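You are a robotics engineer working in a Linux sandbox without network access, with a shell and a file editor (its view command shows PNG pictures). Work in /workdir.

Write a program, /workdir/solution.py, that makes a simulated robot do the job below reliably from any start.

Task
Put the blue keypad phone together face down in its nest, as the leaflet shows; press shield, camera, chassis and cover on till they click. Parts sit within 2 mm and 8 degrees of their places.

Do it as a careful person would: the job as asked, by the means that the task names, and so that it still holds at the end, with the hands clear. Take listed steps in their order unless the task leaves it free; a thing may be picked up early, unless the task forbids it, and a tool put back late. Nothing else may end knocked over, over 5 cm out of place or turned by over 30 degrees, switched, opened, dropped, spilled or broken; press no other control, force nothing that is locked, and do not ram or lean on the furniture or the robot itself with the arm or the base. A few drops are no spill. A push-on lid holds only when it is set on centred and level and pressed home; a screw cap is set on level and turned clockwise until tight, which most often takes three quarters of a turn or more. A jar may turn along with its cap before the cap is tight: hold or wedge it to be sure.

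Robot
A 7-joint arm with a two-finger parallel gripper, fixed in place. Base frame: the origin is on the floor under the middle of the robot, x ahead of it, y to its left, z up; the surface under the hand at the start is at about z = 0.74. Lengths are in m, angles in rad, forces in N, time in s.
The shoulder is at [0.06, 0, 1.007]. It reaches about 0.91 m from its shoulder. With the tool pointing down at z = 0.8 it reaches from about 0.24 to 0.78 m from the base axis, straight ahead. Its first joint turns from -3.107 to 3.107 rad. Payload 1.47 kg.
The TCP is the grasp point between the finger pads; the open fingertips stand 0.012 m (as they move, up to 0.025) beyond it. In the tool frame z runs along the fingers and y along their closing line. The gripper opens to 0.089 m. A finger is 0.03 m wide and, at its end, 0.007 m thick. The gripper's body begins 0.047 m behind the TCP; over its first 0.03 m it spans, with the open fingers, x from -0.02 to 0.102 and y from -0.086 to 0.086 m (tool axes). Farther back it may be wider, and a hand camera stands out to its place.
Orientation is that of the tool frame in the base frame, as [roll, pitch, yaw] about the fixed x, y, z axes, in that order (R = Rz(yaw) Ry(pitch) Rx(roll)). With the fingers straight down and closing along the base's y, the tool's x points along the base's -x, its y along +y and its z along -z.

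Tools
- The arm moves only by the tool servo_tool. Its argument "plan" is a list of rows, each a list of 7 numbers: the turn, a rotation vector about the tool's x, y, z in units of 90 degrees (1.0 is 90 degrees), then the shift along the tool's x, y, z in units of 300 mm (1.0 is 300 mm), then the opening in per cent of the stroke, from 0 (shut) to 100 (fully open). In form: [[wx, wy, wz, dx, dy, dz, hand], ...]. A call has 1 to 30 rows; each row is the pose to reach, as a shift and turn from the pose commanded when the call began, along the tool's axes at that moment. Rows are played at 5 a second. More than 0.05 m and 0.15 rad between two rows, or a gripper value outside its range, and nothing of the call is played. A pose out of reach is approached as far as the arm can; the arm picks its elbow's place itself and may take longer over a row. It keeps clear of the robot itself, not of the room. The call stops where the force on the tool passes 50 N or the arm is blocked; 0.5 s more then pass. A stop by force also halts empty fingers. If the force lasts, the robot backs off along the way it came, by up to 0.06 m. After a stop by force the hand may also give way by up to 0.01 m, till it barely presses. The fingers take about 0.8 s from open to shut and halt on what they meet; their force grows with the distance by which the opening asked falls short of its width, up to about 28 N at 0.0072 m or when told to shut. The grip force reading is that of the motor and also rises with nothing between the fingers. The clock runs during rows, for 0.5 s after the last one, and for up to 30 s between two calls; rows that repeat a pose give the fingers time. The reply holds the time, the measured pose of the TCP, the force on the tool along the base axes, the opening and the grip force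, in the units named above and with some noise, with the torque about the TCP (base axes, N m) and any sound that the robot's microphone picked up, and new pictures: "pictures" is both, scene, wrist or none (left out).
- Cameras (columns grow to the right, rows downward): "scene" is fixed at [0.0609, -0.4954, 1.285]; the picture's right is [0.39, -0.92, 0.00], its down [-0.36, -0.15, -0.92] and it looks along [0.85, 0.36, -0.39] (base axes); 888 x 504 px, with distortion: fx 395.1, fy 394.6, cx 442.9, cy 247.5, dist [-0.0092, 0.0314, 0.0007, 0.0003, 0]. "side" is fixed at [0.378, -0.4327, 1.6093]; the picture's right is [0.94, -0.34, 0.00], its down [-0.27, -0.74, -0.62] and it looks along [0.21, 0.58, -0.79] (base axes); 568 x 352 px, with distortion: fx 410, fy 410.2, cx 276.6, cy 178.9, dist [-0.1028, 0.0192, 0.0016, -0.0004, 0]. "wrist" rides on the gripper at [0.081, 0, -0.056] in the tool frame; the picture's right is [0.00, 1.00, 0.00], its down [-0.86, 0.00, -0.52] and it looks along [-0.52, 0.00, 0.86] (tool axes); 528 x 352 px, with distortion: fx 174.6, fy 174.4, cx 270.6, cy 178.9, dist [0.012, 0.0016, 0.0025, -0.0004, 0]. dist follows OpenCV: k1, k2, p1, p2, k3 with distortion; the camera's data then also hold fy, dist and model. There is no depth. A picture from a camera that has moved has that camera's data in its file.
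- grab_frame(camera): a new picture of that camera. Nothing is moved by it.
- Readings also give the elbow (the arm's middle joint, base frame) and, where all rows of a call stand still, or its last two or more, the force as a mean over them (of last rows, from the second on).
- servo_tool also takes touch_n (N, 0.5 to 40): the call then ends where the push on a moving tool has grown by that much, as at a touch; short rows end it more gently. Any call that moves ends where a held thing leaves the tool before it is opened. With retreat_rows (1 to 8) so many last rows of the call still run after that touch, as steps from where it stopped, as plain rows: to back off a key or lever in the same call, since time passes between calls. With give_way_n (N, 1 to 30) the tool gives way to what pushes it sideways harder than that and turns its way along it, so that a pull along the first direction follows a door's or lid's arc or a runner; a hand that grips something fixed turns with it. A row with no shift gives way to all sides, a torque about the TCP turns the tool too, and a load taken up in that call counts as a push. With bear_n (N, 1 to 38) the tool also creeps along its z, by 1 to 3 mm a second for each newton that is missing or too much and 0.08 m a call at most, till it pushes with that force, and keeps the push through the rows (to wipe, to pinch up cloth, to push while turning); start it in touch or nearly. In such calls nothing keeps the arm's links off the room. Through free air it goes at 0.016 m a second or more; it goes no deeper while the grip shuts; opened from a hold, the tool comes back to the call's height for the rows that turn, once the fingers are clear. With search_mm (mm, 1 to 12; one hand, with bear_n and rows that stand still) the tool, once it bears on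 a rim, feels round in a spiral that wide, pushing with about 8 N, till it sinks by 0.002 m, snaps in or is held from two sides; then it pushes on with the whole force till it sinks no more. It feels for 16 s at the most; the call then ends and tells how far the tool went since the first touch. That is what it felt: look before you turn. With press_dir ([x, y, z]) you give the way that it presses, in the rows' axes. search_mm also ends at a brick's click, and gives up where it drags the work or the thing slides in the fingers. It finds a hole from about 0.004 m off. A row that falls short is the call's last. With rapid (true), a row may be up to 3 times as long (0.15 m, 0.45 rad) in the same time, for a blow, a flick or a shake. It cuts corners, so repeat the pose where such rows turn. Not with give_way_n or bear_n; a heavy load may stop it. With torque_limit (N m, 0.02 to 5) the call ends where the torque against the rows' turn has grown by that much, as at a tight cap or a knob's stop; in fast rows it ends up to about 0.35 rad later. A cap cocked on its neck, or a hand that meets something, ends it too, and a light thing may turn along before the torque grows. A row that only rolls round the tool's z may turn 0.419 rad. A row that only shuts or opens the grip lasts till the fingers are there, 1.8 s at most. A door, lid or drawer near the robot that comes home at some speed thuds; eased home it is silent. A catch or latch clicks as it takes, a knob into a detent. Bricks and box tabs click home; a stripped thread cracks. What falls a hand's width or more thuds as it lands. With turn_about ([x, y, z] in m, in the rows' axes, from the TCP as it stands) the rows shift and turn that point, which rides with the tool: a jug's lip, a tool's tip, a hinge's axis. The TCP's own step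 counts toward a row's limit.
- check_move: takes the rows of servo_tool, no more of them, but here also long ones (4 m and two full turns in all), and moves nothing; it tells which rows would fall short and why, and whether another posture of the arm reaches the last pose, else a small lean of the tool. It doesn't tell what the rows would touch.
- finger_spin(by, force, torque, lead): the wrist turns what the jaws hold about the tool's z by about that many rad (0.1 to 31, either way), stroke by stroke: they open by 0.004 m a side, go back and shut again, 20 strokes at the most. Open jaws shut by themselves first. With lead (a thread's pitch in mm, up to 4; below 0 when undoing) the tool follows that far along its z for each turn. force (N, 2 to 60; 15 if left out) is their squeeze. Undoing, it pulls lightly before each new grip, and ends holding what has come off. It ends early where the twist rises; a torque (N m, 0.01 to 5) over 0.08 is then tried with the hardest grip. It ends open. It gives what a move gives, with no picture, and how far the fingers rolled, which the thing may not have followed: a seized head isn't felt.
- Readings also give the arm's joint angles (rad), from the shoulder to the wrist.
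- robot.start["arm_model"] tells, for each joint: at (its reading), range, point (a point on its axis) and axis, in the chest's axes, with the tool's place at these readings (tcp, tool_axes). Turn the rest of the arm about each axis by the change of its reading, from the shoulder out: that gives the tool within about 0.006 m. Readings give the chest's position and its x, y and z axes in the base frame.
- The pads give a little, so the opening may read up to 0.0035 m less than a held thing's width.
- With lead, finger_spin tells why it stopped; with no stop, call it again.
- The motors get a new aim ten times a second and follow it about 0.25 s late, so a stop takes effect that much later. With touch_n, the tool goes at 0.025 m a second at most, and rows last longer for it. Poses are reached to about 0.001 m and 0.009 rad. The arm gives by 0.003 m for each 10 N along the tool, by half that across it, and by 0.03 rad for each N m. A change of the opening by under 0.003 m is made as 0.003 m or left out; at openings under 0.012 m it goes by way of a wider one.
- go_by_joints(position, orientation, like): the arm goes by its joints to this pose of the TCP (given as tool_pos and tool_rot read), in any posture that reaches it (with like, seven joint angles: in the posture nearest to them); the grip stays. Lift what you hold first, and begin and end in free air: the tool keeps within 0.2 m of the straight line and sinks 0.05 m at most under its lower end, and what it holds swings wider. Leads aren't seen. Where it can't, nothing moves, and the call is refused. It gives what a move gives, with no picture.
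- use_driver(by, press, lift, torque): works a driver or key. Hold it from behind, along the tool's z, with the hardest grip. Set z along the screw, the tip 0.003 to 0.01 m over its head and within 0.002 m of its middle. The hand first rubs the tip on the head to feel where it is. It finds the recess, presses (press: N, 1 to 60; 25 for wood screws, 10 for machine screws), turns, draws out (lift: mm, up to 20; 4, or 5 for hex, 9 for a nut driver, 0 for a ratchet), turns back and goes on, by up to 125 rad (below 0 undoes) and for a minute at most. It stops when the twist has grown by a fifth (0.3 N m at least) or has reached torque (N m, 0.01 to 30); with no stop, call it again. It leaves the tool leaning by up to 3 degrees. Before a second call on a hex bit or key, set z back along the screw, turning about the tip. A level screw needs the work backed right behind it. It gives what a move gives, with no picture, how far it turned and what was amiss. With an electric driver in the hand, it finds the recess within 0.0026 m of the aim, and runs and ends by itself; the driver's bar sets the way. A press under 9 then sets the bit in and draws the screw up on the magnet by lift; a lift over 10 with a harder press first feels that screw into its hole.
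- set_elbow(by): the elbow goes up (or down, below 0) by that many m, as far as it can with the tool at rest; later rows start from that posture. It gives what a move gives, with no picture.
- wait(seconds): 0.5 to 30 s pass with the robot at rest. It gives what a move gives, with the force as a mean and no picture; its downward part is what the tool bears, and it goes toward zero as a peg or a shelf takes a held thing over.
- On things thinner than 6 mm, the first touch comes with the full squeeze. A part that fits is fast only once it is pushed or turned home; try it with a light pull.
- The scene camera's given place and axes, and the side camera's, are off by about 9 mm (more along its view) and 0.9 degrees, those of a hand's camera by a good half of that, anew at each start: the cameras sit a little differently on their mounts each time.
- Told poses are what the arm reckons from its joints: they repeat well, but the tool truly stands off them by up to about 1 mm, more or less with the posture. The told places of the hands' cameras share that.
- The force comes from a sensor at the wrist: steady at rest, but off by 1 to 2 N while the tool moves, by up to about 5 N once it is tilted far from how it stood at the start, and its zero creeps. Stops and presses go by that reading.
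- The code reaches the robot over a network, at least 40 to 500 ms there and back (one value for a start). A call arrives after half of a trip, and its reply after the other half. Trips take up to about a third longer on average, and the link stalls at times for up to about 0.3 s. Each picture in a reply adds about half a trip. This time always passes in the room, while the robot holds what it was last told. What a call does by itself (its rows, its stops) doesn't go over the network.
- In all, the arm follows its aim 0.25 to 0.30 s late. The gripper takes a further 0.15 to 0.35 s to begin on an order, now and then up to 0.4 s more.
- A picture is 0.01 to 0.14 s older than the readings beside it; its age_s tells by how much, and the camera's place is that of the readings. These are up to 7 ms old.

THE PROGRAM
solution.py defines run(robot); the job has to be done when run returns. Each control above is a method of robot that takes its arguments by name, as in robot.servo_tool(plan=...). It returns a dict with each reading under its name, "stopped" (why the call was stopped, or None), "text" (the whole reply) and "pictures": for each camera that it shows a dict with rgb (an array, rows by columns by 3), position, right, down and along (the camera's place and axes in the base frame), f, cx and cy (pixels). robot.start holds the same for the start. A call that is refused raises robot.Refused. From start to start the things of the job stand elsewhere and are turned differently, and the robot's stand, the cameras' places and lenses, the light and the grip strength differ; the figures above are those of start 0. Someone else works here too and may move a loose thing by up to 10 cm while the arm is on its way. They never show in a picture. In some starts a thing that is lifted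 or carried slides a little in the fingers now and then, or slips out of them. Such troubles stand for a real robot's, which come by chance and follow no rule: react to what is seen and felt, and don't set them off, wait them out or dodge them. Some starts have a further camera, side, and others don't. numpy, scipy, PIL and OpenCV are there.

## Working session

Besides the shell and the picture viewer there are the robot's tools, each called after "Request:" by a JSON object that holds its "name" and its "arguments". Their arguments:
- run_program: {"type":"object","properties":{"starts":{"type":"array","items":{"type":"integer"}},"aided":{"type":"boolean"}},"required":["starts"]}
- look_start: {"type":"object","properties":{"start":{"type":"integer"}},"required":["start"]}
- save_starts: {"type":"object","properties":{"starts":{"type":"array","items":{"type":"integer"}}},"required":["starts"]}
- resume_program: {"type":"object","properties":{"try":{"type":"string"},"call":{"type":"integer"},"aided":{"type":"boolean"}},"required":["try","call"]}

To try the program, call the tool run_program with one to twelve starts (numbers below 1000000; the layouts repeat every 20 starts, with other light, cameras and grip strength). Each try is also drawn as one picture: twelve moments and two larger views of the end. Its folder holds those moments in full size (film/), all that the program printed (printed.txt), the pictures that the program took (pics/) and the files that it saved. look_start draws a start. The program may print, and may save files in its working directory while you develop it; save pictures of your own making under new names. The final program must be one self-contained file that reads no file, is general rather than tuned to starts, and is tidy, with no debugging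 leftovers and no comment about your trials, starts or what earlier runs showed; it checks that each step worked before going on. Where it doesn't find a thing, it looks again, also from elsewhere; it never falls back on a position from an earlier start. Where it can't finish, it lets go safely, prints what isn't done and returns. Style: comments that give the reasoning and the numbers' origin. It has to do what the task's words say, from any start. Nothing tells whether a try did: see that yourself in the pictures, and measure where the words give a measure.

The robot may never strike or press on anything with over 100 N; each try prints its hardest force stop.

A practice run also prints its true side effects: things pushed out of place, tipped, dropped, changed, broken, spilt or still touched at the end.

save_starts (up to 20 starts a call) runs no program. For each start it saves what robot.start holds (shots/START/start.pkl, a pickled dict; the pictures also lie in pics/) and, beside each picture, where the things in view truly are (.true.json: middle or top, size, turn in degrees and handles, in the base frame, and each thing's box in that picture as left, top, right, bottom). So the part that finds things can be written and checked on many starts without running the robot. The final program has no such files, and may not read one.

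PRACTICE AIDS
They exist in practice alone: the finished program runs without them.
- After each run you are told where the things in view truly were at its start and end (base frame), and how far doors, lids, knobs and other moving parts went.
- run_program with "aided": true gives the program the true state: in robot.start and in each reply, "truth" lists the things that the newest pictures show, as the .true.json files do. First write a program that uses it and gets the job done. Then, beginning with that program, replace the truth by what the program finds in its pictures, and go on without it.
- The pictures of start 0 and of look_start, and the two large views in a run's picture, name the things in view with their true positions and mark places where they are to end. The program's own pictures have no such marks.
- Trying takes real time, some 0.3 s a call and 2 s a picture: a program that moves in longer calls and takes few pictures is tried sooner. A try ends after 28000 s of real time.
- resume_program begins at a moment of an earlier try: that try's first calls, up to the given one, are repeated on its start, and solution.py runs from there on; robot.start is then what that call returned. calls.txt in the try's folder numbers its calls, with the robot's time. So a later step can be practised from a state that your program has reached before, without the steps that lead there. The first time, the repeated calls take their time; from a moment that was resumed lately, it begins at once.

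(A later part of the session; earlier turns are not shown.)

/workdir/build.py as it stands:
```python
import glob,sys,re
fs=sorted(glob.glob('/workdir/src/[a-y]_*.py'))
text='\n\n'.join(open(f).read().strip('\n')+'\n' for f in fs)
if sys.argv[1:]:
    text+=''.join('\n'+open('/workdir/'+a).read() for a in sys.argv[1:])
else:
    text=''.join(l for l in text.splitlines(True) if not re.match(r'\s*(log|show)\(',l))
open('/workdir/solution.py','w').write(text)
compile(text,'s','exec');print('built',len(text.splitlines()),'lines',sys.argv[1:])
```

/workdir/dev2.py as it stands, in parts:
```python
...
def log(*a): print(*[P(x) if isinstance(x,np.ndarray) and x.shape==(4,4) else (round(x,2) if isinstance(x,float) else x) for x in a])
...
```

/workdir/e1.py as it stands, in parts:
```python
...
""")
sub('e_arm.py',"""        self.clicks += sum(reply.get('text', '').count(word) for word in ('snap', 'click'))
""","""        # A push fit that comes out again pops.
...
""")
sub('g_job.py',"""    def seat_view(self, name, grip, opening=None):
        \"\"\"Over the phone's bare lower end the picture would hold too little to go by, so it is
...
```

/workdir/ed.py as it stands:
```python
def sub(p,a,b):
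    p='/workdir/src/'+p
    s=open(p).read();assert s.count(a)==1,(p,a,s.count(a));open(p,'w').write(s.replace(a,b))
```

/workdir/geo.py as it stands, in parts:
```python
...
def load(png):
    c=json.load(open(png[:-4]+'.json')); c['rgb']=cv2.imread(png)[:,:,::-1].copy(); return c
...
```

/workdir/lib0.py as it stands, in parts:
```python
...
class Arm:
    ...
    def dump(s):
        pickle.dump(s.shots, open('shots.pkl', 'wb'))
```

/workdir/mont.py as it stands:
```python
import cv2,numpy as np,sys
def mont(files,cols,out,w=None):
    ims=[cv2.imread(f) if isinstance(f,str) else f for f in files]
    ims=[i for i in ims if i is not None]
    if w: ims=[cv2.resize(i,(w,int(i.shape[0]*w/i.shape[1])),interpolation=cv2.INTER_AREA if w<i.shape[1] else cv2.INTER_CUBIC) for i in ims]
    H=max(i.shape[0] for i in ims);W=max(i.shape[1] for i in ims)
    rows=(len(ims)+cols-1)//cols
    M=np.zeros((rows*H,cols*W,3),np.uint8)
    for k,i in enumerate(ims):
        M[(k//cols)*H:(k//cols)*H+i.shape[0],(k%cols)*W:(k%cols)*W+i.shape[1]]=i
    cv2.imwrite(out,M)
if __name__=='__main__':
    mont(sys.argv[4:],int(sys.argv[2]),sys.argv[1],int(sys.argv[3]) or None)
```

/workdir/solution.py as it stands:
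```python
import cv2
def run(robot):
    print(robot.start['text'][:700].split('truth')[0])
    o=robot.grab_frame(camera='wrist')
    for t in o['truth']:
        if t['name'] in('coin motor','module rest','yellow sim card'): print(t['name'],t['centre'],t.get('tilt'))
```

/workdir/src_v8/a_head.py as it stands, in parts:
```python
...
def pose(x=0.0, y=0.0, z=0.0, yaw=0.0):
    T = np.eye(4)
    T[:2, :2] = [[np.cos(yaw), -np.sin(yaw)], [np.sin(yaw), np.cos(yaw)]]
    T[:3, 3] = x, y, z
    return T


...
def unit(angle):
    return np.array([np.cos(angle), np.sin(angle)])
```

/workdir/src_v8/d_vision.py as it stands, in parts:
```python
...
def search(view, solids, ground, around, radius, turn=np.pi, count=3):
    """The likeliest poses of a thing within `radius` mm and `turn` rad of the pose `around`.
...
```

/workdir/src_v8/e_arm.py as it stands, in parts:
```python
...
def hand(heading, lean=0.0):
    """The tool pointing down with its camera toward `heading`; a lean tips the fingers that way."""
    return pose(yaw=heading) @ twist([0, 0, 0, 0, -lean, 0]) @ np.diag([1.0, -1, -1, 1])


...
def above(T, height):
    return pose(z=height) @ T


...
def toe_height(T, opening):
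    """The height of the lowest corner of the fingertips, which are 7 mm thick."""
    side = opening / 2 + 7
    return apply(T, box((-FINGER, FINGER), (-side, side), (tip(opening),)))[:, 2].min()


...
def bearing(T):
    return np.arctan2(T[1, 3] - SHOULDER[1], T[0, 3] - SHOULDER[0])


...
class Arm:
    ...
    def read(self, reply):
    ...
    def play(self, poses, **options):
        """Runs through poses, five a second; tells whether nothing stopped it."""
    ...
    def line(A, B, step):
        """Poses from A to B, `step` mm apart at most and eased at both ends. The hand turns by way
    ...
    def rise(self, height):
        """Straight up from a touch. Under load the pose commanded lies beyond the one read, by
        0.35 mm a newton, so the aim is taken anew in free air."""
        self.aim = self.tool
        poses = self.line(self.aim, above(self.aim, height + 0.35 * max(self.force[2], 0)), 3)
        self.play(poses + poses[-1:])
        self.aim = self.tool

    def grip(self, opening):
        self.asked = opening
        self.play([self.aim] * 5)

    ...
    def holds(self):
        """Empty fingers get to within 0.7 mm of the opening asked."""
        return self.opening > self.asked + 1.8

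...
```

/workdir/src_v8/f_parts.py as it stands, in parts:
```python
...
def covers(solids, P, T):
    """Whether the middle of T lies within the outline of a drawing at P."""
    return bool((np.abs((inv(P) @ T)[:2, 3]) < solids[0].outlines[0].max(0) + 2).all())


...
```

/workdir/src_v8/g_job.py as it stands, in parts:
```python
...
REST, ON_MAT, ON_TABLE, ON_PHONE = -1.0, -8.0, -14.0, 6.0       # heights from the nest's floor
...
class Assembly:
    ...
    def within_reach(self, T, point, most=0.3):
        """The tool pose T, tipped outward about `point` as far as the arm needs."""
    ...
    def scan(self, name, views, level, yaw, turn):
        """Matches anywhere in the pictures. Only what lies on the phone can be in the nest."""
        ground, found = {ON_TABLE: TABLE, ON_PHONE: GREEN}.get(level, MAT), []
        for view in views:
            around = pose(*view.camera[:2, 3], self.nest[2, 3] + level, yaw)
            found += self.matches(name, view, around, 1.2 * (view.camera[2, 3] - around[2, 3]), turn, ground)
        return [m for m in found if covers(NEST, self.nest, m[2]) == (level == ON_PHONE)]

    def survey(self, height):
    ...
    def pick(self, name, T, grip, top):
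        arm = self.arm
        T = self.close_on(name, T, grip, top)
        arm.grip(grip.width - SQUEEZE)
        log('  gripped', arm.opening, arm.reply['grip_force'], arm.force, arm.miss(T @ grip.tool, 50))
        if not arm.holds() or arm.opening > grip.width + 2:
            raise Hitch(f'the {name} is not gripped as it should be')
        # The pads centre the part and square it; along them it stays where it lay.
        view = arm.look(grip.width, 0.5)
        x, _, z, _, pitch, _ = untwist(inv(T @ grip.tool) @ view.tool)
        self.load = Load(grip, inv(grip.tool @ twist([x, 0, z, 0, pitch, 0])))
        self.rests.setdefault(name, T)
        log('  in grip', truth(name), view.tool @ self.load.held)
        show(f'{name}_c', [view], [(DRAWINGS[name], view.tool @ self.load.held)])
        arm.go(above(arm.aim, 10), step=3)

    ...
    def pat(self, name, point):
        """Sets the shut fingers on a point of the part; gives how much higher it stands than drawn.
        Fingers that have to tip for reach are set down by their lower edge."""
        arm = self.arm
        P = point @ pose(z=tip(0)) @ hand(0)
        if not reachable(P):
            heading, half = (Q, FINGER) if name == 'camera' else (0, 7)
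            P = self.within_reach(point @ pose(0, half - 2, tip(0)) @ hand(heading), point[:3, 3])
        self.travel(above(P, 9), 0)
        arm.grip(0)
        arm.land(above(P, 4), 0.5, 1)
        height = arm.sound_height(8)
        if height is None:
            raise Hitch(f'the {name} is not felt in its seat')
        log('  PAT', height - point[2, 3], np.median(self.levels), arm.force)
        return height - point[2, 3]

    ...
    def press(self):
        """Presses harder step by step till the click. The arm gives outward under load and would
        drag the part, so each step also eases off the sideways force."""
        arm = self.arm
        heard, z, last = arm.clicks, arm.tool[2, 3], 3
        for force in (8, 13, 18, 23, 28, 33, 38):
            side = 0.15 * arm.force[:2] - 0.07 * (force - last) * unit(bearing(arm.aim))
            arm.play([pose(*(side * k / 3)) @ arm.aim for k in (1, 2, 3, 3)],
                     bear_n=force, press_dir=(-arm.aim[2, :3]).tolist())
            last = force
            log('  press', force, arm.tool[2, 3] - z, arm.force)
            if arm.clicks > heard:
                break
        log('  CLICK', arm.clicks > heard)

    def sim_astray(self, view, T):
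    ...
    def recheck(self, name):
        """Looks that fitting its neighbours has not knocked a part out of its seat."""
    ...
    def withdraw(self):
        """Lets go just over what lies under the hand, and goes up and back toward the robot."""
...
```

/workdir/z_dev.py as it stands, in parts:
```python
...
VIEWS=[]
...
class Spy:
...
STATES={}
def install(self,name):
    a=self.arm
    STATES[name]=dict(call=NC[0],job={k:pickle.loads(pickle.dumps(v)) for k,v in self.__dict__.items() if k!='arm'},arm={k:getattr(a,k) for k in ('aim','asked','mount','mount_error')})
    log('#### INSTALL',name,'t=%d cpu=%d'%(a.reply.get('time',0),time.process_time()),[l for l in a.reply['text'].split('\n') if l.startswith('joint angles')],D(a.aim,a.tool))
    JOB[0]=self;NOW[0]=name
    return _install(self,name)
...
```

Request:
{"name": "resume_program", "arguments": {"try": "051_start199", "call": 336, "aided": true}}

```text
start 199: the program ran to its end; ended at 647 s after 1 calls; force stops 0; side effects: none; picture: runs/053_start199/film.png
truly, at the start (base frame, m): blue front shell middle [0.265, 0.546, 0.756], turned -61.0 degrees; white number pad middle [0.621, 0.41, 0.755], turned -45.0 degrees; green menu pad middle [0.466, 0.353, 0.755], turned -45.0 degrees; long green board middle [0.179, 0.7, 0.754], turned -61.0 degrees; small screen module middle [0.568, 0.463, 0.754], turned -45.0 degrees; black earpiece middle [0.515, 0.407, 0.754], turned -45.0 degrees; ringer speaker middle [0.519, 0.3, 0.755], turned -45.0 degrees; yellow sim card middle [0.57, 0.249, 0.753], turned -45.0 degrees; small grey battery middle [0.377, 0.619, 0.756], turned -61.0 degrees; steel board shield middle [0.676, 0.356, 0.755], turned -45.0 degrees; rear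 chassis middle [0.222, 0.623, 0.757], turned -61.0 degrees; blue battery cover middle [0.313, 0.732, 0.756], turned 29.0 degrees; module rest middle [0.574, 0.355, 0.746], turned -45.0 degrees
truly, at the end (base frame, m): blue front shell middle [0.489, 0.556, 0.757], turned -45.0 degrees; white number pad middle [0.466, 0.532, 0.756], turned -45.0 degrees; green menu pad middle [0.485, 0.552, 0.756], turned -45.0 degrees; long green board middle [0.489, 0.556, 0.76], turned -44.0 degrees; small screen module middle [0.507, 0.573, 0.757], turned -44.0 degrees; white torch module middle [0.587, 0.33, 0.755], turned -46.0 degrees; coin motor middle [0.627, 0.296, 0.751], turned -45.0 degrees; ringer speaker middle [0.515, 0.299, 0.755], turned -46.0 degrees; yellow sim card middle [0.566, 0.247, 0.753], turned -46.0 degrees; small grey battery middle [0.377, 0.619, 0.756], turned -61.0 degrees; steel board shield middle [0.508, 0.575, 0.761], turned -45.0 degrees; rear chassis middle [0.222, 0.623, 0.757], turned -61.0 degrees; blue battery cover middle [0.313, 0.732, 0.756], turned 29.0 degrees; module rest middle [0.571, 0.353, 0.746], turned -46.0 degrees; ribbed rest middle [0.857, 0.216, 0.745], turned -45.0 degrees; leaflet middle [0.655, 0.721, 0.873], turned -44.0 degrees
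time: 647.2
tool_pos: [0.6179, 0.2948, 0.7709]
tool_rot: [3.126, -0.005, -0.778]
contact_force: [0.5, 0.6, 0.6]
moment: [-0.11, 0.04, 0.01]
opening: 0.0209
grip_force: 0.1
joint angles: [0.59, 0.792, -0.133, 1.47, 0.108, 0.901, 1.208]
elbow: [0.2679, 0.1308, 1.1751]
joints allow a turn about the tool's z of: [2.094, -4.712]
chest position: [0.0, -0.0001, 1.007]
chest axes: [[1.0, 0.0, 0.0], [0.0, 1.0, 0.0], [0.0, 0.0, 1.0]]
coin motor [0.627, 0.296, 0.751] 90
yellow sim card [0.566, 0.247, 0.753] 0
module rest [0.571, 0.353, 0.746] 0
```

```bash
cd /workdir; cat x_null.py; grep -h '!! ground' runs/0[2-5]*/log.txt | awk '{print $NF}' | sort | uniq -c; grep '!! ground' runs/0[2-5]*/log.txt | cut -c1-60
```

```text
def run(robot):
    r=robot.grab_frame(camera='wrist')
    print(robot.start['text'][:900])
    r=robot.grab_frame(camera='scene')
    for t in r['truth']:
        if t['name'] in NAMES.values(): print(t['name'][-10:],np.round(np.array(t['centre'])*1000),t.get('yaw'),t.get('tilt'),end='; ')
     10 -4.00
      1 -6.36
      1 -6.51
      1 -6.56
      1 -6.70
      1 -6.72
      1 -8.06
      1 -8.08
      1 -8.57
runs/021_start64/log.txt:#275   !! ground -6.36
runs/021_start75/log.txt:#299   !! ground -6.72
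runs/027_start63/log.txt:#774   !! ground -8.06
runs/028_start63/log.txt:#171   !! ground -6.56
runs/028_start63/log.txt:#283   !! ground -6.70
runs/028_start63/log.txt:#953   !! ground -8.08
runs/028_start63/log.txt:#1002   !! ground -8.57
runs/028_start72/log.txt:#300   !! ground -6.51
runs/038_start104/log.txt:#472   !! ground -4.00
runs/038_start106/log.txt:#464   !! ground -4.00
runs/047_start117/log.txt:#473   !! ground -4.00
runs/047_start119/log.txt:#271   !! ground -4.00
runs/049_start121/log.txt:#261   !! ground -4.00
runs/049_start127/log.txt:#460   !! ground -4.00
runs/051_start137/log.txt:#275   !! ground -4.00
runs/051_start139/log.txt:#508   !! ground -4.00
runs/051_start199/log.txt:#289   !! ground -4.00
runs/051_start199/log.txt:#337   !! ground -4.00
```

```bash
cd /workdir && cat > /tmp/a.py <<'E'
exec(open('dev2.py').read())
import re
for run,name in [('051_start199','camera'),('051_start199','motor'),('051_start139','battery'),('051_start137','camera'),('049_start127','battery'),('049_start121','camera'),('051_start133','camera'),('051_start133','motor'),('051_start133','battery'),('051_start134','camera'),('051_start134','motor'),('051_start134','battery')]:
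    S=pickle.load(open(f'runs/{run}/states.pkl','rb'))[name]
    L=open(f'runs/{run}/log.txt').read().split('\n')
    i=[k for k,l in enumerate(L) if 'INSTALL '+name in l][0]
    print(run,name,'toe over nest %.1f'%(toe_height(S['arm']['aim'],0)-S['job']['nest'][2,3]),[ ' '.join(l.split()) for l in L[i-4:i]])
E
python /tmp/a.py; tail -8 dev2.py
```

```text
051_start199 camera toe over nest 7.4 ['#279 press 23 -1.50 [-3.2 -4.9 22.3]', "#280 TEXT ['heard: snap']", '#280 press 28 -2.40 [-5.6 -8. 27.5]', '#280 CLICK True']
051_start199 motor toe over nest 8.8 ['#327 press 33 -1.50 [-4.5 -5.8 32.8]', '#328 press 38 -1.50 [-5.5 -6.2 37.5]', '#328 CLICK False', "#329 TEXT ['heard: snap']"]
051_start139 battery toe over nest 8.0 ['#498 press 23 -0.80 [-2.4 -3.3 21.7]', "#499 TEXT ['heard: snap']", '#499 press 28 -1.60 [-5. -7.2 27.4]', '#499 CLICK True']
051_start137 camera toe over nest 8.2 ['#265 press 28 -1.10 [-4.1 -3.7 26.4]', "#266 TEXT ['heard: snap']", '#266 press 33 -1.90 [-5.4 -5.7 31.8]', '#266 CLICK True']
049_start127 battery toe over nest 8.1 ['#450 press 28 -1.00 [-5.5 -5.9 28.5]', "#451 TEXT ['heard: snap']", '#451 press 33 -1.70 [-4.6 -4.9 31.6]', '#451 CLICK True']
049_start121 camera toe over nest 8.2 ['#251 press 23 -1.00 [-3.2 -3.9 22.8]', "#252 TEXT ['heard: snap']", '#252 press 28 -2.30 [-4.9 -5.4 28.2]', '#252 CLICK True']
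051_start133 camera toe over nest 9.6 ['#269 press 18 -0.90 [-2.3 1.3 17.3]', "#270 TEXT ['heard: snap']", '#270 press 23 -2.10 [-4.6 1.4 22.1]', '#270 CLICK True']
051_start133 motor toe over nest 14.8 ['#303 press 8 -0.60 [-1. 0.4 8. ]', "#304 TEXT ['heard: snap']", '#304 press 13 -1.50 [-3. 0.7 13.4]', '#304 CLICK True']
051_start133 battery toe over nest 8.6 ['#466 press 23 -0.70 [-5.7 1.9 23.2]', "#467 TEXT ['heard: snap']", '#467 press 28 -1.50 [-4.2 1. 25.7]', '#467 CLICK True']
051_start134 camera toe over nest 12.4 ['#257 press 8 -0.40 [-1.8 -0.1 7.9]', "#258 TEXT ['heard: snap']", '#258 press 13 -1.70 [-3.2 1.2 13. ]', '#258 CLICK True']
051_start134 motor toe over nest 13.2 ['#287 press 8 -0.30 [-0.7 -0.2 7.5]', "#288 TEXT ['heard: snap']", '#288 press 13 -1.80 [-2.9 -0.1 13. ]', '#288 CLICK True']
051_start134 battery toe over nest 9.4 ['#439 press 18 -0.40 [-3.4 0.6 18.4]', "#440 TEXT ['heard: snap']", '#440 press 23 -1.30 [-5.4 1.5 22.3]', '#440 CLICK True']
def tag(im,t): 
    im=im.copy();cv2.putText(im,t,(3,14),0,0.5,(0,0,0),3);cv2.putText(im,t,(3,14),0,0.5,(0,255,0),1);return im
def log(*a): print(*[P(x) if isinstance(x,np.ndarray) and x.shape==(4,4) else (round(x,2) if isinstance(x,float) else x) for x in a])
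def show(*a): pass
def truth(n): return ''
def ST(run,name):
    s=pickle.load(open(f'/workdir/runs/{run}/states.pkl','rb'))[name]
    j=Assembly.__new__(Assembly);j.__dict__.update(s['job']);j.arm=types.SimpleNamespace(**s['arm']);j.call=s['call'];return j
```

Request:
{"name": "resume_program", "arguments": {"try": "051_start199", "call": 329, "aided": true}}

```text
start 199: the program ran to its end; ended at 633 s after 1 calls; force stops 0; side effects: kp camera is still touched; picture: runs/054_start199/film.png
truly, at the start (base frame, m): blue front shell middle [0.265, 0.546, 0.756], turned -61.0 degrees; white number pad middle [0.621, 0.41, 0.755], turned -45.0 degrees; green menu pad middle [0.466, 0.353, 0.755], turned -45.0 degrees; long green board middle [0.179, 0.7, 0.754], turned -61.0 degrees; small screen module middle [0.568, 0.463, 0.754], turned -45.0 degrees; black earpiece middle [0.515, 0.407, 0.754], turned -45.0 degrees; ringer speaker middle [0.519, 0.3, 0.755], turned -45.0 degrees; yellow sim card middle [0.57, 0.249, 0.753], turned -45.0 degrees; small grey battery middle [0.377, 0.619, 0.756], turned -61.0 degrees; steel board shield middle [0.676, 0.356, 0.755], turned -45.0 degrees; rear chassis middle [0.222, 0.623, 0.757], turned -61.0 degrees; blue battery cover middle [0.313, 0.732, 0.756], turned 29.0 degrees; module rest middle [0.574, 0.355, 0.746], turned -45.0 degrees
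truly, at the end (base frame, m): blue front shell middle [0.49, 0.556, 0.757], turned -45.0 degrees; white number pad middle [0.466, 0.532, 0.756], turned -45.0 degrees; green menu pad middle [0.486, 0.552, 0.756], turned -45.0 degrees; long green board middle [0.49, 0.556, 0.759], turned -45.0 degrees; small screen module middle [0.508, 0.573, 0.757], turned -45.0 degrees; white torch module middle [0.59, 0.332, 0.755], turned -45.0 degrees; coin motor middle [0.627, 0.295, 0.755], turned -45.0 degrees; ringer speaker middle [0.519, 0.3, 0.755], turned -45.0 degrees; yellow sim card middle [0.57, 0.249, 0.753], turned -45.0 degrees; small grey battery middle [0.377, 0.619, 0.756], turned -61.0 degrees; steel board shield middle [0.509, 0.575, 0.761], turned -45.0 degrees; rear chassis middle [0.222, 0.623, 0.757], turned -61.0 degrees; blue battery cover middle [0.313, 0.732, 0.756], turned 29.0 degrees; leaflet middle [0.655, 0.721, 0.873], turned -44.0 degrees; module rest middle [0.574, 0.355, 0.746], turned -45.0 degrees; housing rest middle [0.27, 0.65, 0.746], turned -61.0 degrees
time: 632.4
tool_pos: [0.5285, 0.5937, 0.7891]
tool_rot: [-3.138, -0.197, 0.782]
contact_force: [1.8, 3.0, 14.2]
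moment: [-0.09, 0.1, 0.0]
opening: 0.0
grip_force: 21.8
joint angles: [0.84, 1.155, 0.155, 0.822, -0.192, 0.981, 0.199]
elbow: [0.2469, 0.2208, 1.0781]
joints allow a turn about the tool's z of: [3.142, -3.491]
chest position: [-0.0002, -0.0003, 1.007]
chest axes: [[1.0, 0.0, 0.0002], [0.0, 1.0, 0.0002], [-0.0002, -0.0002, 1.0]]
heard: snap
coin motor [0.627, 0.295, 0.755] 0
yellow sim card [0.57, 0.249, 0.753] 0
module rest [0.574, 0.355, 0.746] 0
```

```bash
cd /workdir
sed -n '/INSTALL camera/,/INSTALL motor/p' runs/051_start139/log.txt | tail -42; for r in 159 179; do sed -n '/INSTALL camera/,/INSTALL motor/p' runs/051_start$r/log.txt | tail -11; done; cat ed.py
```

```text
#257 #### INSTALL camera t=528 cpu=91 ['joint angles: [0.956, 1.127, -0.101, 0.838, 0.091, 1.087, 1.667]'] [-0.  0. -0. -0.  0.  0.]
#257 grip camera 0.25 0 0.00
#259   whole 0.70 1.00 [ 0.16 -0.79 -0.16] in nest [ 0.39 -1.21 -0.23]
#259   carrier 0.70 0.89 [-0.02 -0.13  0.05]
#259 grip camera 0.25 0 0.00
#261 == camera 0.81 [553.49 369.84 754.18 -47.34°] TRUE [552, 370] yaw -45.0 tilt 0 z [753, 758]
#261 grip camera 0.25 0 0.00
#263   located 0.87 0.89 [ 0.15  0.01  0.16 -0.   -0.    1.4 ] TRUE [552, 370] yaw -45.0 tilt 0 z [753, 758]
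#266   gripped 8.70 20.00 [-0.3  1.5  0.2] [ 0.31 -0.03 -0.72  0.42]
#267   in grip TRUE [553, 369] yaw -47.0 tilt 0 z [753, 758] [553.60 369.72 754.18 -46.83°]
#273   hover [ 0.1   0.22  7.18 -0.02] [0.  1.5 0.1]
#273   before release [522.97 589.01 767.58 -45.26°] 8.70 19.70
#278   score 0.72 [-0.05  0.7   0.    0.    0.   -0.  ]
#278   whole 0.71 1.00 [-0.28  0.41  0.08] in nest [ 0.11 -0.8  -0.14]
#278   carrier 0.69 0.85 [ 0.03 -0.13 -0.03]
#278   RESULT 0.72 [ 0.18  0.28 -0.01] 0.28 TRUE [523, 589] yaw -52.0 tilt 0 z [761, 765]
#281   !! square [-0.1  1.6  0.3] [-0.21  0.13  0.23  0.02]
#282   squared 9.20 [-0.2  1.6  0.2]
#290   PAT 1.51 -0.01 [-0.4  1.6  1.7]
#291   press 8 -0.60 [-0.7  0.2  6.9]
#292   press 13 -1.50 [-3.3 -3.4 13.1]
#293   press 18 -1.60 [-3.7 -3.3 17.8]
#294   press 23 -1.60 [-4.4 -4.7 22.5]
#295   press 28 -1.60 [-5.6 -5.3 28.1]
#296   press 33 -1.60 [-3.9 -3.4 31.7]
#297   press 38 -1.60 [-5.4 -6.2 37.9]
#297   CLICK False
#300   score 0.69 [-0.69 -0.45  0.    0.    0.   -0.  ]
#300   whole 0.69 1.00 [-0.46 -0.41  0.26] in nest [-0.35 -1.21  0.12]
#300   carrier 0.70 0.84 [ 0.02 -0.13 -0.04]
#300   RESULT 0.69 [-0.01 -0.04 -0.25] 0.06 TRUE [521, 589] yaw -64.0 tilt 0 z [761, 765]
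#323   !! square [-0.6  1.   0.2] [ 0.23 -0.34  0.01  0.01]
#324   squared 9.20 [-0.5  1.3  0.2]
#332   PAT 1.50 -0.01 [-0.3  0.9  1.7]
#333   press 8 -1.00 [-0.8 -0.3  6.6]
#334   press 13 -1.40 [-1.2  0.1 11.9]
#335    TEXT ['heard: snap']
#335   press 18 -2.10 [-3.8 -3.3 17.5]
#335   CLICK True
#336 #### INSTALL motor t=670 cpu=96 ['joint angles: [0.848, 1.176, 0.154, 0.768, -0.19, 1.021, 0.194]'] [ 0.  0. -0.  0. -0. -0.]
#285   score 0.69 [-1.13  0.16  0.    0.    0.    0.  ]
#285   whole 0.68 1.00 [-0.57  0.21  0.57] in nest [-0.7  -0.61  1.07]
#285   carrier 0.66 0.85 [ 0.04 -0.25 -0.2 ]
#285   RESULT 0.69 [-0.21 -0.02 -0.49] 0.24 TRUE [521, 589] yaw -44.0 tilt 0 z [761, 765]
#288   !! square [ 0.4  0.  -1. ] [ 0.14 -0.02  0.43 -0.01]
#289   squared 8.90 [ 0.5  0.1 -1. ]
#297   PAT 1.56 0.04 [0.3 0.6 1.1]
#298    TEXT ['heard: snap']
#298   press 8 -1.60 [0.5 0.  6. ]
#298   CLICK True
#299 #### INSTALL motor t=622 cpu=98 ['joint angles: [0.848, 1.18, 0.154, 0.752, -0.187, 1.042, 0.187]'] [ 0.  0. -0. -0.  0. -0.]
#291   squared 8.80 [ 0.6 -1.2  0.4]
#299   PAT 1.22 -0.06 [-0.6  0.4  1.7]
#300   press 8 -1.00 [-0.8 -0.5  6.4]
#301    TEXT ['heard: snap']
#301   press 13 -1.40 [-1.5 -1.9 12.3]
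#301   CLICK True
#304   score 0.53 [ 1.1   0.2   0.    0.    0.   -0.01]
#304   whole 0.70 1.00 [ 0.13 -0.13  0.  ] in nest [-0.25 -0.89 -0.05]
#304   carrier 0.71 0.85 [-0.01 -0.01 -0.  ]
#304   RESULT 0.53 [0.74 0.24 0.2 ] 0.75 TRUE [521, 589] yaw -44.0 tilt 0 z [759, 764]
#304 #### INSTALL motor t=623 cpu=100 ['joint angles: [0.798, 0.677, 0.159, 1.63, -0.227, 0.602, 0.283]'] [-1.1  -0.03  0.19 -0.02  0.08  0.14]
def sub(p,a,b):
    p='/workdir/src/'+p
    s=open(p).read();assert s.count(a)==1,(p,a,s.count(a));open(p,'w').write(s.replace(a,b))
```

```bash
cd /workdir && cat > t31.py <<'E'
import re,glob,numpy as np
np.set_printoptions(linewidth=200,suppress=True,precision=2)
R=[]
for d in sorted(glob.glob('runs/047*')+glob.glob('runs/049*')+glob.glob('runs/051*')):
    for l in open(d+'/log.txt'):
        m=re.search(r' nest \[(\S+) (\S+) \S+ \S+°\]',l)
        if m: n=np.array([float(m.group(1))-60,float(m.group(2))]);r=np.linalg.norm(n);u=n/r
        m=re.search(r'INSTALL (.*) t=',l)
        if m: name=m.group(1)
        m=re.search(r'PAT .*\[(.*)\]',l)
        if m: F=np.array(m.group(1).split(),float);last=3
        m=re.search(r'press (\d+) (\S+) \[(.*)\]',l)
        if m:
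            G=np.array(m.group(3).split(),float);f=int(m.group(1))
            side=0.15*F[:2]-0.07*(f-last)*u
            R.append((r,['shield','camera','chassis','cover'].index(name),f,G[2]-F[2],side@u,(G-F)[:2]@u,G[:2]@u,np.cross(u,G[:2]),F[:2]@u));F=G;last=f
R=np.array(R)
for lo,hi in((500,600),(600,670),(670,800)):
    S=R[(R[:,0]>lo)&(R[:,0]<hi)]
    print(lo,hi,len(S),[(f,round(S[S[:,2]==f,6].mean(),1),round(S[S[:,2]==f,6].std(),1)) for f in (8,13,18,23,28,33) if (S[:,2]==f).any()], 'cross',S[:,7].mean().round(1),S[:,7].std().round(1))
    S=S[S[:,2]>8]
    c,res,*_=np.linalg.lstsq(S[:,[3,4]],S[:,5],rcond=None);print('  dFr = %.2f dN + %.2f side; rms %.2f; ff mm/N %.2f'%(*c,np.sqrt(res/len(S))[0],c[0]/c[1]))
E
python t31.py 2>&1 | grep -v Warn | sed 's/np.float64//g'
```

```text
  R.append((r,['shield','camera','chassis','cover'].index(name),f,G[2]-F[2],side@u,(G-F)[:2]@u,G[:2]@u,np.cross(u,G[:2]),F[:2]@u));F=G;last=f
500 600 218 [(8, (-1.1), (0.9)), (13, (-3.0), (0.9)), (18, (-4.3), (1.0)), (23, (-5.1), (0.9)), (28, (-5.9), (0.8)), (33, (-7.8), (0.0))] cross 0.4 0.6
  dFr = -0.59 dN + -1.79 side; rms 0.82; ff mm/N 0.33
600 670 169 [(8, (-0.8), (0.7)), (13, (-2.8), (0.8)), (18, (-4.7), (1.0)), (23, (-5.9), (0.9)), (28, (-7.1), (0.7)), (33, (-7.1), (0.5))] cross 0.0 0.3
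  dFr = -0.61 dN + -1.60 side; rms 0.91; ff mm/N 0.38
670 800 131 [(8, (-1.2), (0.8)), (13, (-2.9), (1.0)), (18, (-5.4), (1.1)), (23, (-6.0), (1.0)), (28, (-7.3), (1.2)), (33, (-7.1), (1.1))] cross 0.4 0.6
  dFr = -0.73 dN + -2.17 side; rms 1.21; ff mm/N 0.34
```

```bash
cd /workdir && cat > /tmp/e.py <<'E'
from ed import sub
sub('e_arm.py','''        """Straight up from a touch. Under load the pose commanded lies beyond the one read, by
        0.35 mm a newton, so the aim is taken anew in free air."""
        self.aim = self.tool
        poses = self.line(self.aim, above(self.aim, height + 0.35 * max(self.force[2], 0)), 3)
        self.play(poses + poses[-1:])
        self.aim = self.tool
''','''        """Straight up from a touch. Under load the pose commanded lies beyond the one read, by up
        to 1 mm a newton, so the aim is taken anew once the reading shows that the hand is free."""
        goal = self.tool[2, 3] + height
        for _ in range(3):
            self.aim, missing = self.tool, goal - self.tool[2, 3]
            if missing > height / 3:
                poses = self.line(self.aim, above(self.aim, missing + 0.7 * max(self.force[2], 0)), 3)
                self.play(poses + poses[-1:])
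        self.aim = self.tool

    def bear(self, force):
        """Changes the downward push to `force`. The arm gives outward by 0.3 mm a newton and would
        drag the part along, so the hand goes as far the other way and eases off what drag is left."""
        side = 0.2 * self.force[:2] - 0.3 * (force - self.force[2]) * unit(bearing(self.aim))
        self.play([pose(*(side * k / 3)) @ self.aim for k in (1, 2, 3, 3)],
                  bear_n=float(force), press_dir=(-self.aim[2, :3]).tolist())
''')
sub('g_job.py','''        """Presses harder step by step till the click. The arm gives outward under load and would
        drag the part, so each step also eases off the sideways force."""
        arm = self.arm
        heard, z, last = arm.clicks, arm.tool[2, 3], 3
        for force in (8, 13, 18, 23, 28, 33, 38):
            side = 0.15 * arm.force[:2] - 0.07 * (force - last) * unit(bearing(arm.aim))
            arm.play([pose(*(side * k / 3)) @ arm.aim for k in (1, 2, 3, 3)],
                     bear_n=force, press_dir=(-arm.aim[2, :3]).tolist())
            last = force
            log('  press', force, arm.tool[2, 3] - z, arm.force)
            if arm.clicks > heard:
                break
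        log('  CLICK', arm.clicks > heard)
''','''        """Presses harder step by step till the click, and lets up again."""
        arm, heard = self.arm, self.arm.clicks
        for force in range(8, 39, 5):
            arm.bear(force)
            log('  press', force, arm.tool[2, 3], arm.force)
            if arm.clicks > heard:
                break
        log('  CLICK', arm.clicks > heard)
        for lighter in np.linspace(force, 2, 2 + force // 10)[1:]:
            arm.bear(lighter)
            log('  let up', lighter, arm.tool[2, 3], arm.force)
''')
sub('g_job.py','''        if not arm.holds() or arm.opening > grip.width + 2:
''','''        # A good grip reads within 0.5 mm of the part's width. A wider one has caught something else too.
        if not arm.holds() or arm.opening > grip.width + 0.9:
''')
sub('g_job.py','''        return [m for m in found if covers(NEST, self.nest, m[2]) == (level == ON_PHONE)]
''','''        if level == ON_PHONE:
            return [m for m in found if covers(DRAWINGS['shell'], self.nest, m[2])]
        return [m for m in found if not covers(NEST, self.nest, m[2])]
''')
E
PYTHONPATH=. python /tmp/e.py; cat x_cam.py x_cfg.py; python - <<'E'
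import pickle
S=pickle.load(open('/workdir/runs/051_start199/states.pkl','rb')) if 0 else None
E
grep INSTALL runs/051_start199/log.txt runs/051_start139/log.txt | cut -c1-70
```

```text
def run(robot):
    robot=Spy(robot)
    job=Assembly(robot);arm=job.arm;n='camera'
    s=pickle.load(open('/workdir/runs/049_start139/states.pkl','rb'))[n]
    job.__dict__.update(s['job']);arm.mount,arm.mount_error=s['arm']['mount'],s['arm']['mount_error']
    job.seat=job.seat_of(n);grip=grip_on(n,0.25,0)
    def see():
        T=job.inspect(n,job.seat_view(n,grip));T[:3,:3]=job.seat[:3,:3];return T
    for op in OPS:
        T=see();log('OP',op)
        if op=='pinch':
            P=job.seat@grip.tool;P=above(P,job.nest[2,3]+7.1-toe_height(P,9))
            job.travel(above(P,6),17);arm.land(P,0.2,5)
            arm.grip(9-SQUEEZE);log('pinched',arm.opening,arm.force);arm.grip(10.5);arm.grip(14);arm.go(above(arm.aim,8),step=3)
            continue
        if op=='Q': job.pat(n,T@pose(0,0,4.2))
        if op=='0': job.pat('x',T@pose(0,0,4.2))
        log('tilt',np.linalg.norm(tilt_of(arm.aim)))
        job.press(n);arm.rise(8)
        if arm.clicks: break
    see()
    print(''.join(l[:110].rstrip()+'\n' for l in open('log.txt') if any(k in l for k in ('RESULT','PAT','OP','pinch','STOP','CLICK','snap','press 38','tilt 0.'))))
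OPS=('Q','0','pinch','Q','0')
runs/051_start199/log.txt:#40 #### INSTALL shell t=81 cpu=71 ['joint a
runs/051_start199/log.txt:#65 #### INSTALL menu pad t=158 cpu=73 ['joi
runs/051_start199/log.txt:#96 #### INSTALL number pad t=215 cpu=75 ['j
runs/051_start199/log.txt:#130 #### INSTALL earpiece t=275 cpu=76 ['jo
runs/051_start199/log.txt:#157 #### INSTALL screen t=324 cpu=77 ['join
runs/051_start199/log.txt:#205 #### INSTALL board t=406 cpu=81 ['joint
runs/051_start199/log.txt:#241 #### INSTALL shield t=473 cpu=85 ['join
runs/051_start199/log.txt:#281 #### INSTALL camera t=547 cpu=88 ['join
runs/051_start199/log.txt:#329 #### INSTALL motor t=632 cpu=92 ['joint
runs/051_start139/log.txt:#40 #### INSTALL shell t=83 cpu=71 ['joint a
runs/051_start139/log.txt:#66 #### INSTALL menu pad t=165 cpu=73 ['joi
runs/051_start139/log.txt:#97 #### INSTALL number pad t=224 cpu=74 ['j
runs/051_start139/log.txt:#124 #### INSTALL earpiece t=275 cpu=76 ['jo
runs/051_start139/log.txt:#151 #### INSTALL screen t=327 cpu=78 ['join
runs/051_start139/log.txt:#185 #### INSTALL board t=387 cpu=84 ['joint
runs/051_start139/log.txt:#222 #### INSTALL shield t=460 cpu=87 ['join
runs/051_start139/log.txt:#257 #### INSTALL camera t=528 cpu=91 ['join
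runs/051_start139/log.txt:#336 #### INSTALL motor t=670 cpu=96 ['joint
runs/051_start139/log.txt:#367 #### INSTALL torch t=731 cpu=100 ['join
runs/051_start139/log.txt:#398 #### INSTALL SIM t=799 cpu=105 ['joint 
runs/051_start139/log.txt:#427 #### INSTALL speaker t=859 cpu=109 ['jo
runs/051_start139/log.txt:#460 #### INSTALL chassis t=932 cpu=121 ['jo
runs/051_start139/log.txt:#500 #### INSTALL battery t=1012 cpu=128 ['j
runs/051_start139/log.txt:#533 #### INSTALL cover t=1079 cpu=136 ['joi
```

```bash
cd /workdir && cat > x_res.py <<'E'
def run(robot):
    robot=Spy(robot)
    job=Assembly(robot);arm=job.arm
    s=pickle.load(open(f'/workdir/runs/{RUN}/states.pkl','rb'))[FROM]
    job.__dict__.update(s['job']);arm.mount,arm.mount_error=s['arm']['mount'],s['arm']['mount_error']
    try:
        for name in list(PARTS)[list(PARTS).index(FROM):]:
            if name!=FROM:
                for hidden in HIDES.get(name, ())[:-1]: job.recheck(hidden)
            job.install(name)
    finally:
        job.withdraw();pickle.dump(VIEWS,open('views.pkl','wb'));pickle.dump(STATES,open('states.pkl','wb'))
E
echo "RUN,FROM='051_start139','shield'" > x_cfg.py; python build.py z_dev.py x_cfg.py x_res.py
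```

```text
built 1502 lines ['z_dev.py', 'x_cfg.py', 'x_res.py']
```

Request:
{"name": "resume_program", "arguments": {"try": "051_start139", "call": 222, "aided": true}}

```text
start 139: the program ran to its end; ended at 1100 s after 322 calls; force stops 1, the hardest at 68 N; side effects: none; picture: runs/055_start139/film.png
truly, at the start (base frame, m): blue front shell middle [0.265, 0.547, 0.756], turned -61.0 degrees; white number pad middle [0.621, 0.41, 0.755], turned -45.0 degrees; green menu pad middle [0.466, 0.353, 0.755], turned -45.0 degrees; long green board middle [0.179, 0.7, 0.754], turned -61.0 degrees; small screen module middle [0.568, 0.463, 0.754], turned -45.0 degrees; white torch module middle [0.59, 0.332, 0.755], turned -45.0 degrees; coin motor middle [0.627, 0.296, 0.755], turned -45.0 degrees; ringer speaker middle [0.519, 0.3, 0.755], turned -45.0 degrees; yellow sim card middle [0.57, 0.25, 0.753], turned -45.0 degrees; small grey battery middle [0.377, 0.619, 0.756], turned -61.0 degrees; steel board shield middle [0.676, 0.356, 0.755], turned -45.0 degrees; rear chassis middle [0.222, 0.623, 0.757], turned -61.0 degrees; blue battery cover middle [0.313, 0.732, 0.756], turned 29.0 degrees; module rest middle [0.574, 0.356, 0.746], turned -45.0 degrees
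truly, at the end (base frame, m): blue front shell middle [0.489, 0.556, 0.757], turned -45.0 degrees; white number pad middle [0.465, 0.532, 0.756], turned -45.0 degrees; green menu pad middle [0.485, 0.552, 0.756], turned -45.0 degrees; long green board middle [0.489, 0.556, 0.76], turned -45.0 degrees; small screen module middle [0.506, 0.574, 0.757], turned -45.0 degrees; white torch module middle [0.532, 0.579, 0.762], turned -44.0 degrees; coin motor middle [0.51, 0.6, 0.761], turned -44.0 degrees; ringer speaker middle [0.456, 0.523, 0.762], turned -45.0 degrees; yellow sim card middle [0.482, 0.549, 0.76], turned -44.0 degrees; small grey battery middle [0.482, 0.55, 0.765], turned -44.0 degrees; steel board shield middle [0.508, 0.575, 0.761], turned -44.0 degrees; rear chassis middle [0.489, 0.556, 0.761], turned -45.0 degrees; blue battery cover middle [0.489, 0.556, 0.766], turned -45.0 degrees; module rest middle [0.574, 0.356, 0.746], turned -45.0 degrees; housing rest middle [0.27, 0.65, 0.746], turned -61.0 degrees; leaflet middle [0.654, 0.721, 0.873], turned -44.0 degrees
```

```bash
cd /workdir && grep -E 'press|let up|CLICK|snap|!!|STOP|RESULT|END' runs/055*/log.txt | cut -c1-130
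```

```text
#24   RESULT 0.86 [0.13 0.23 0.28] 0.30 TRUE [508, 575] yaw -44.0 tilt 0 z [761, 764]
#30   press 8 788.80 [0.2 1.1 7.4]
#31   press 13 788.40 [ 0.  1. 12.]
#32    TEXT ['heard: snap']
#32   press 18 787.30 [-0.5  0.1 16.1]
#32   CLICK True
#33   let up 10.00 787.40 [ 0.4  0.7 11.1]
#34   let up 2.00 788.00 [-0.4  0.3  3.8]
#64   RESULT 0.71 [0.26 0.01 0.01] 0.26 TRUE [522, 589] yaw -46.0 tilt 0 z [761, 765]
#75   !! square [-0.4  1.2  0.3] [-0.14 -0.07 -0.19  0.02]
#85   press 8 792.30 [-0.2  1.3  6.5]
#86   press 13 791.90 [-0.4  0.8 12. ]
#87   press 18 791.90 [ 1.1  2.9 15.9]
#88    TEXT ['heard: snap']
#88 STOP stopped in row 2: the force on the tool passed its limit at 68 N (the readings are from after the stop); the commanded po
#88   press 23 791.30 [-1.   0.3  3.2]
#88   CLICK True
#89   let up 16.00 791.30 [-0.9  0.1 13.4]
#90   let up 9.00 791.60 [-0.4  0.1  9.2]
#91   let up 2.00 791.60 [-1.  -0.6  4.2]
#115   RESULT 0.89 [ 0.04 -0.14 -0.08] 0.14 TRUE [512, 601] yaw -44.0 tilt 0 z [759, 763]
#144   RESULT 0.97 [ 0.22 -0.17  0.39] 0.25 TRUE [533, 579] yaw -44.0 tilt 0 z [759, 764]
#172   RESULT 0.84 [ 0.33 -0.02  1.13] 0.48 TRUE [483, 550] yaw -44.0 tilt 0 z [759, 760]
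#199   RESULT 0.92 [ 0.16 -0.45  0.14] 0.47 TRUE [456, 524] yaw -45.0 tilt 0 z [759, 764]
#207   RESULT 0.88 [ 0.06 -0.59 -0.23] 0.61 TRUE [511, 600] yaw -44.0 tilt 0 z [759, 763]
#209   RESULT 0.95 [ 0.4  -0.47  0.79] 0.54 TRUE [533, 579] yaw -44.0 tilt 0 z [759, 764]
#211   RESULT 0.76 [ 0.41 -0.17  0.81] 0.52 TRUE [483, 550] yaw -44.0 tilt 0 z [759, 760]
#235   RESULT 0.62 [ 0.25 -0.1   0.25] 0.51 TRUE [489, 556] yaw -45.0 tilt 0 z [758, 767]
#242   press 8 788.80 [0.5 0.7 7.1]
#243   press 13 788.70 [ 0.4  0.7 12.1]
#244   press 18 788.60 [-0.4 -1.1 17.7]
#245   press 23 788.30 [ 0.3 -0.4 21.5]
#246    TEXT ['heard: snap']
#246   press 28 787.40 [-0.6 -0.7 27.1]
#246   CLICK True
#247   let up 19.33 787.40 [ 0.6  0.9 20.6]
#248   let up 10.67 787.70 [ 0.4  1.  12.2]
#249   let up 2.00 787.90 [-0.6 -0.7  3.7]
#271   RESULT 0.83 [-0.17 -0.25  0.43] 0.38 TRUE [483, 550] yaw -45.0 tilt 2 z [762, 769]
#307   RESULT 0.47 [-1.03 -0.02 -1.09] 2.18 TRUE [489, 556] yaw -45.0 tilt 0 z [765, 770]
#313   press 8 796.00 [-0.7 -0.4  7.2]
#314   press 13 795.80 [ 0.2  0.5 11.8]
#315   press 18 795.30 [ 0.4  0.9 17.1]
#316    TEXT ['heard: snap']
#316   press 23 794.00 [-0.7 -0.8 21.6]
#316   CLICK True
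#317   let up 16.00 794.20 [-0.5  0.7 16.5]
#318   let up 9.00 794.40 [0.9 0.6 9.6]
#319   let up 2.00 794.50 [-0.7 -0.7  4.5]
```

```bash
cd /workdir && cat > /tmp/e.py <<'E'
from ed import sub
sub('g_job.py','''        Fingers that have to tip for reach are set down by their lower edge."""
''','''        Fingers that have to tip for reach are set down by their lower edge: on the small camera
        right at its middle, or a press would cock it."""
''')
sub('g_job.py','''            heading, half = (Q, FINGER) if name == 'camera' else (0, 7)
            P = self.within_reach(point @ pose(0, half - 2, tip(0)) @ hand(heading), point[:3, 3])
''','''            heading, ahead = (Q, FINGER) if name == 'camera' else (0, 5)
            P = self.within_reach(point @ pose(0, ahead, tip(0)) @ hand(heading), point[:3, 3])
''')
E
PYTHONPATH=. python /tmp/e.py; python build.py z_dev.py
```

```text
built 1488 lines ['z_dev.py']
```

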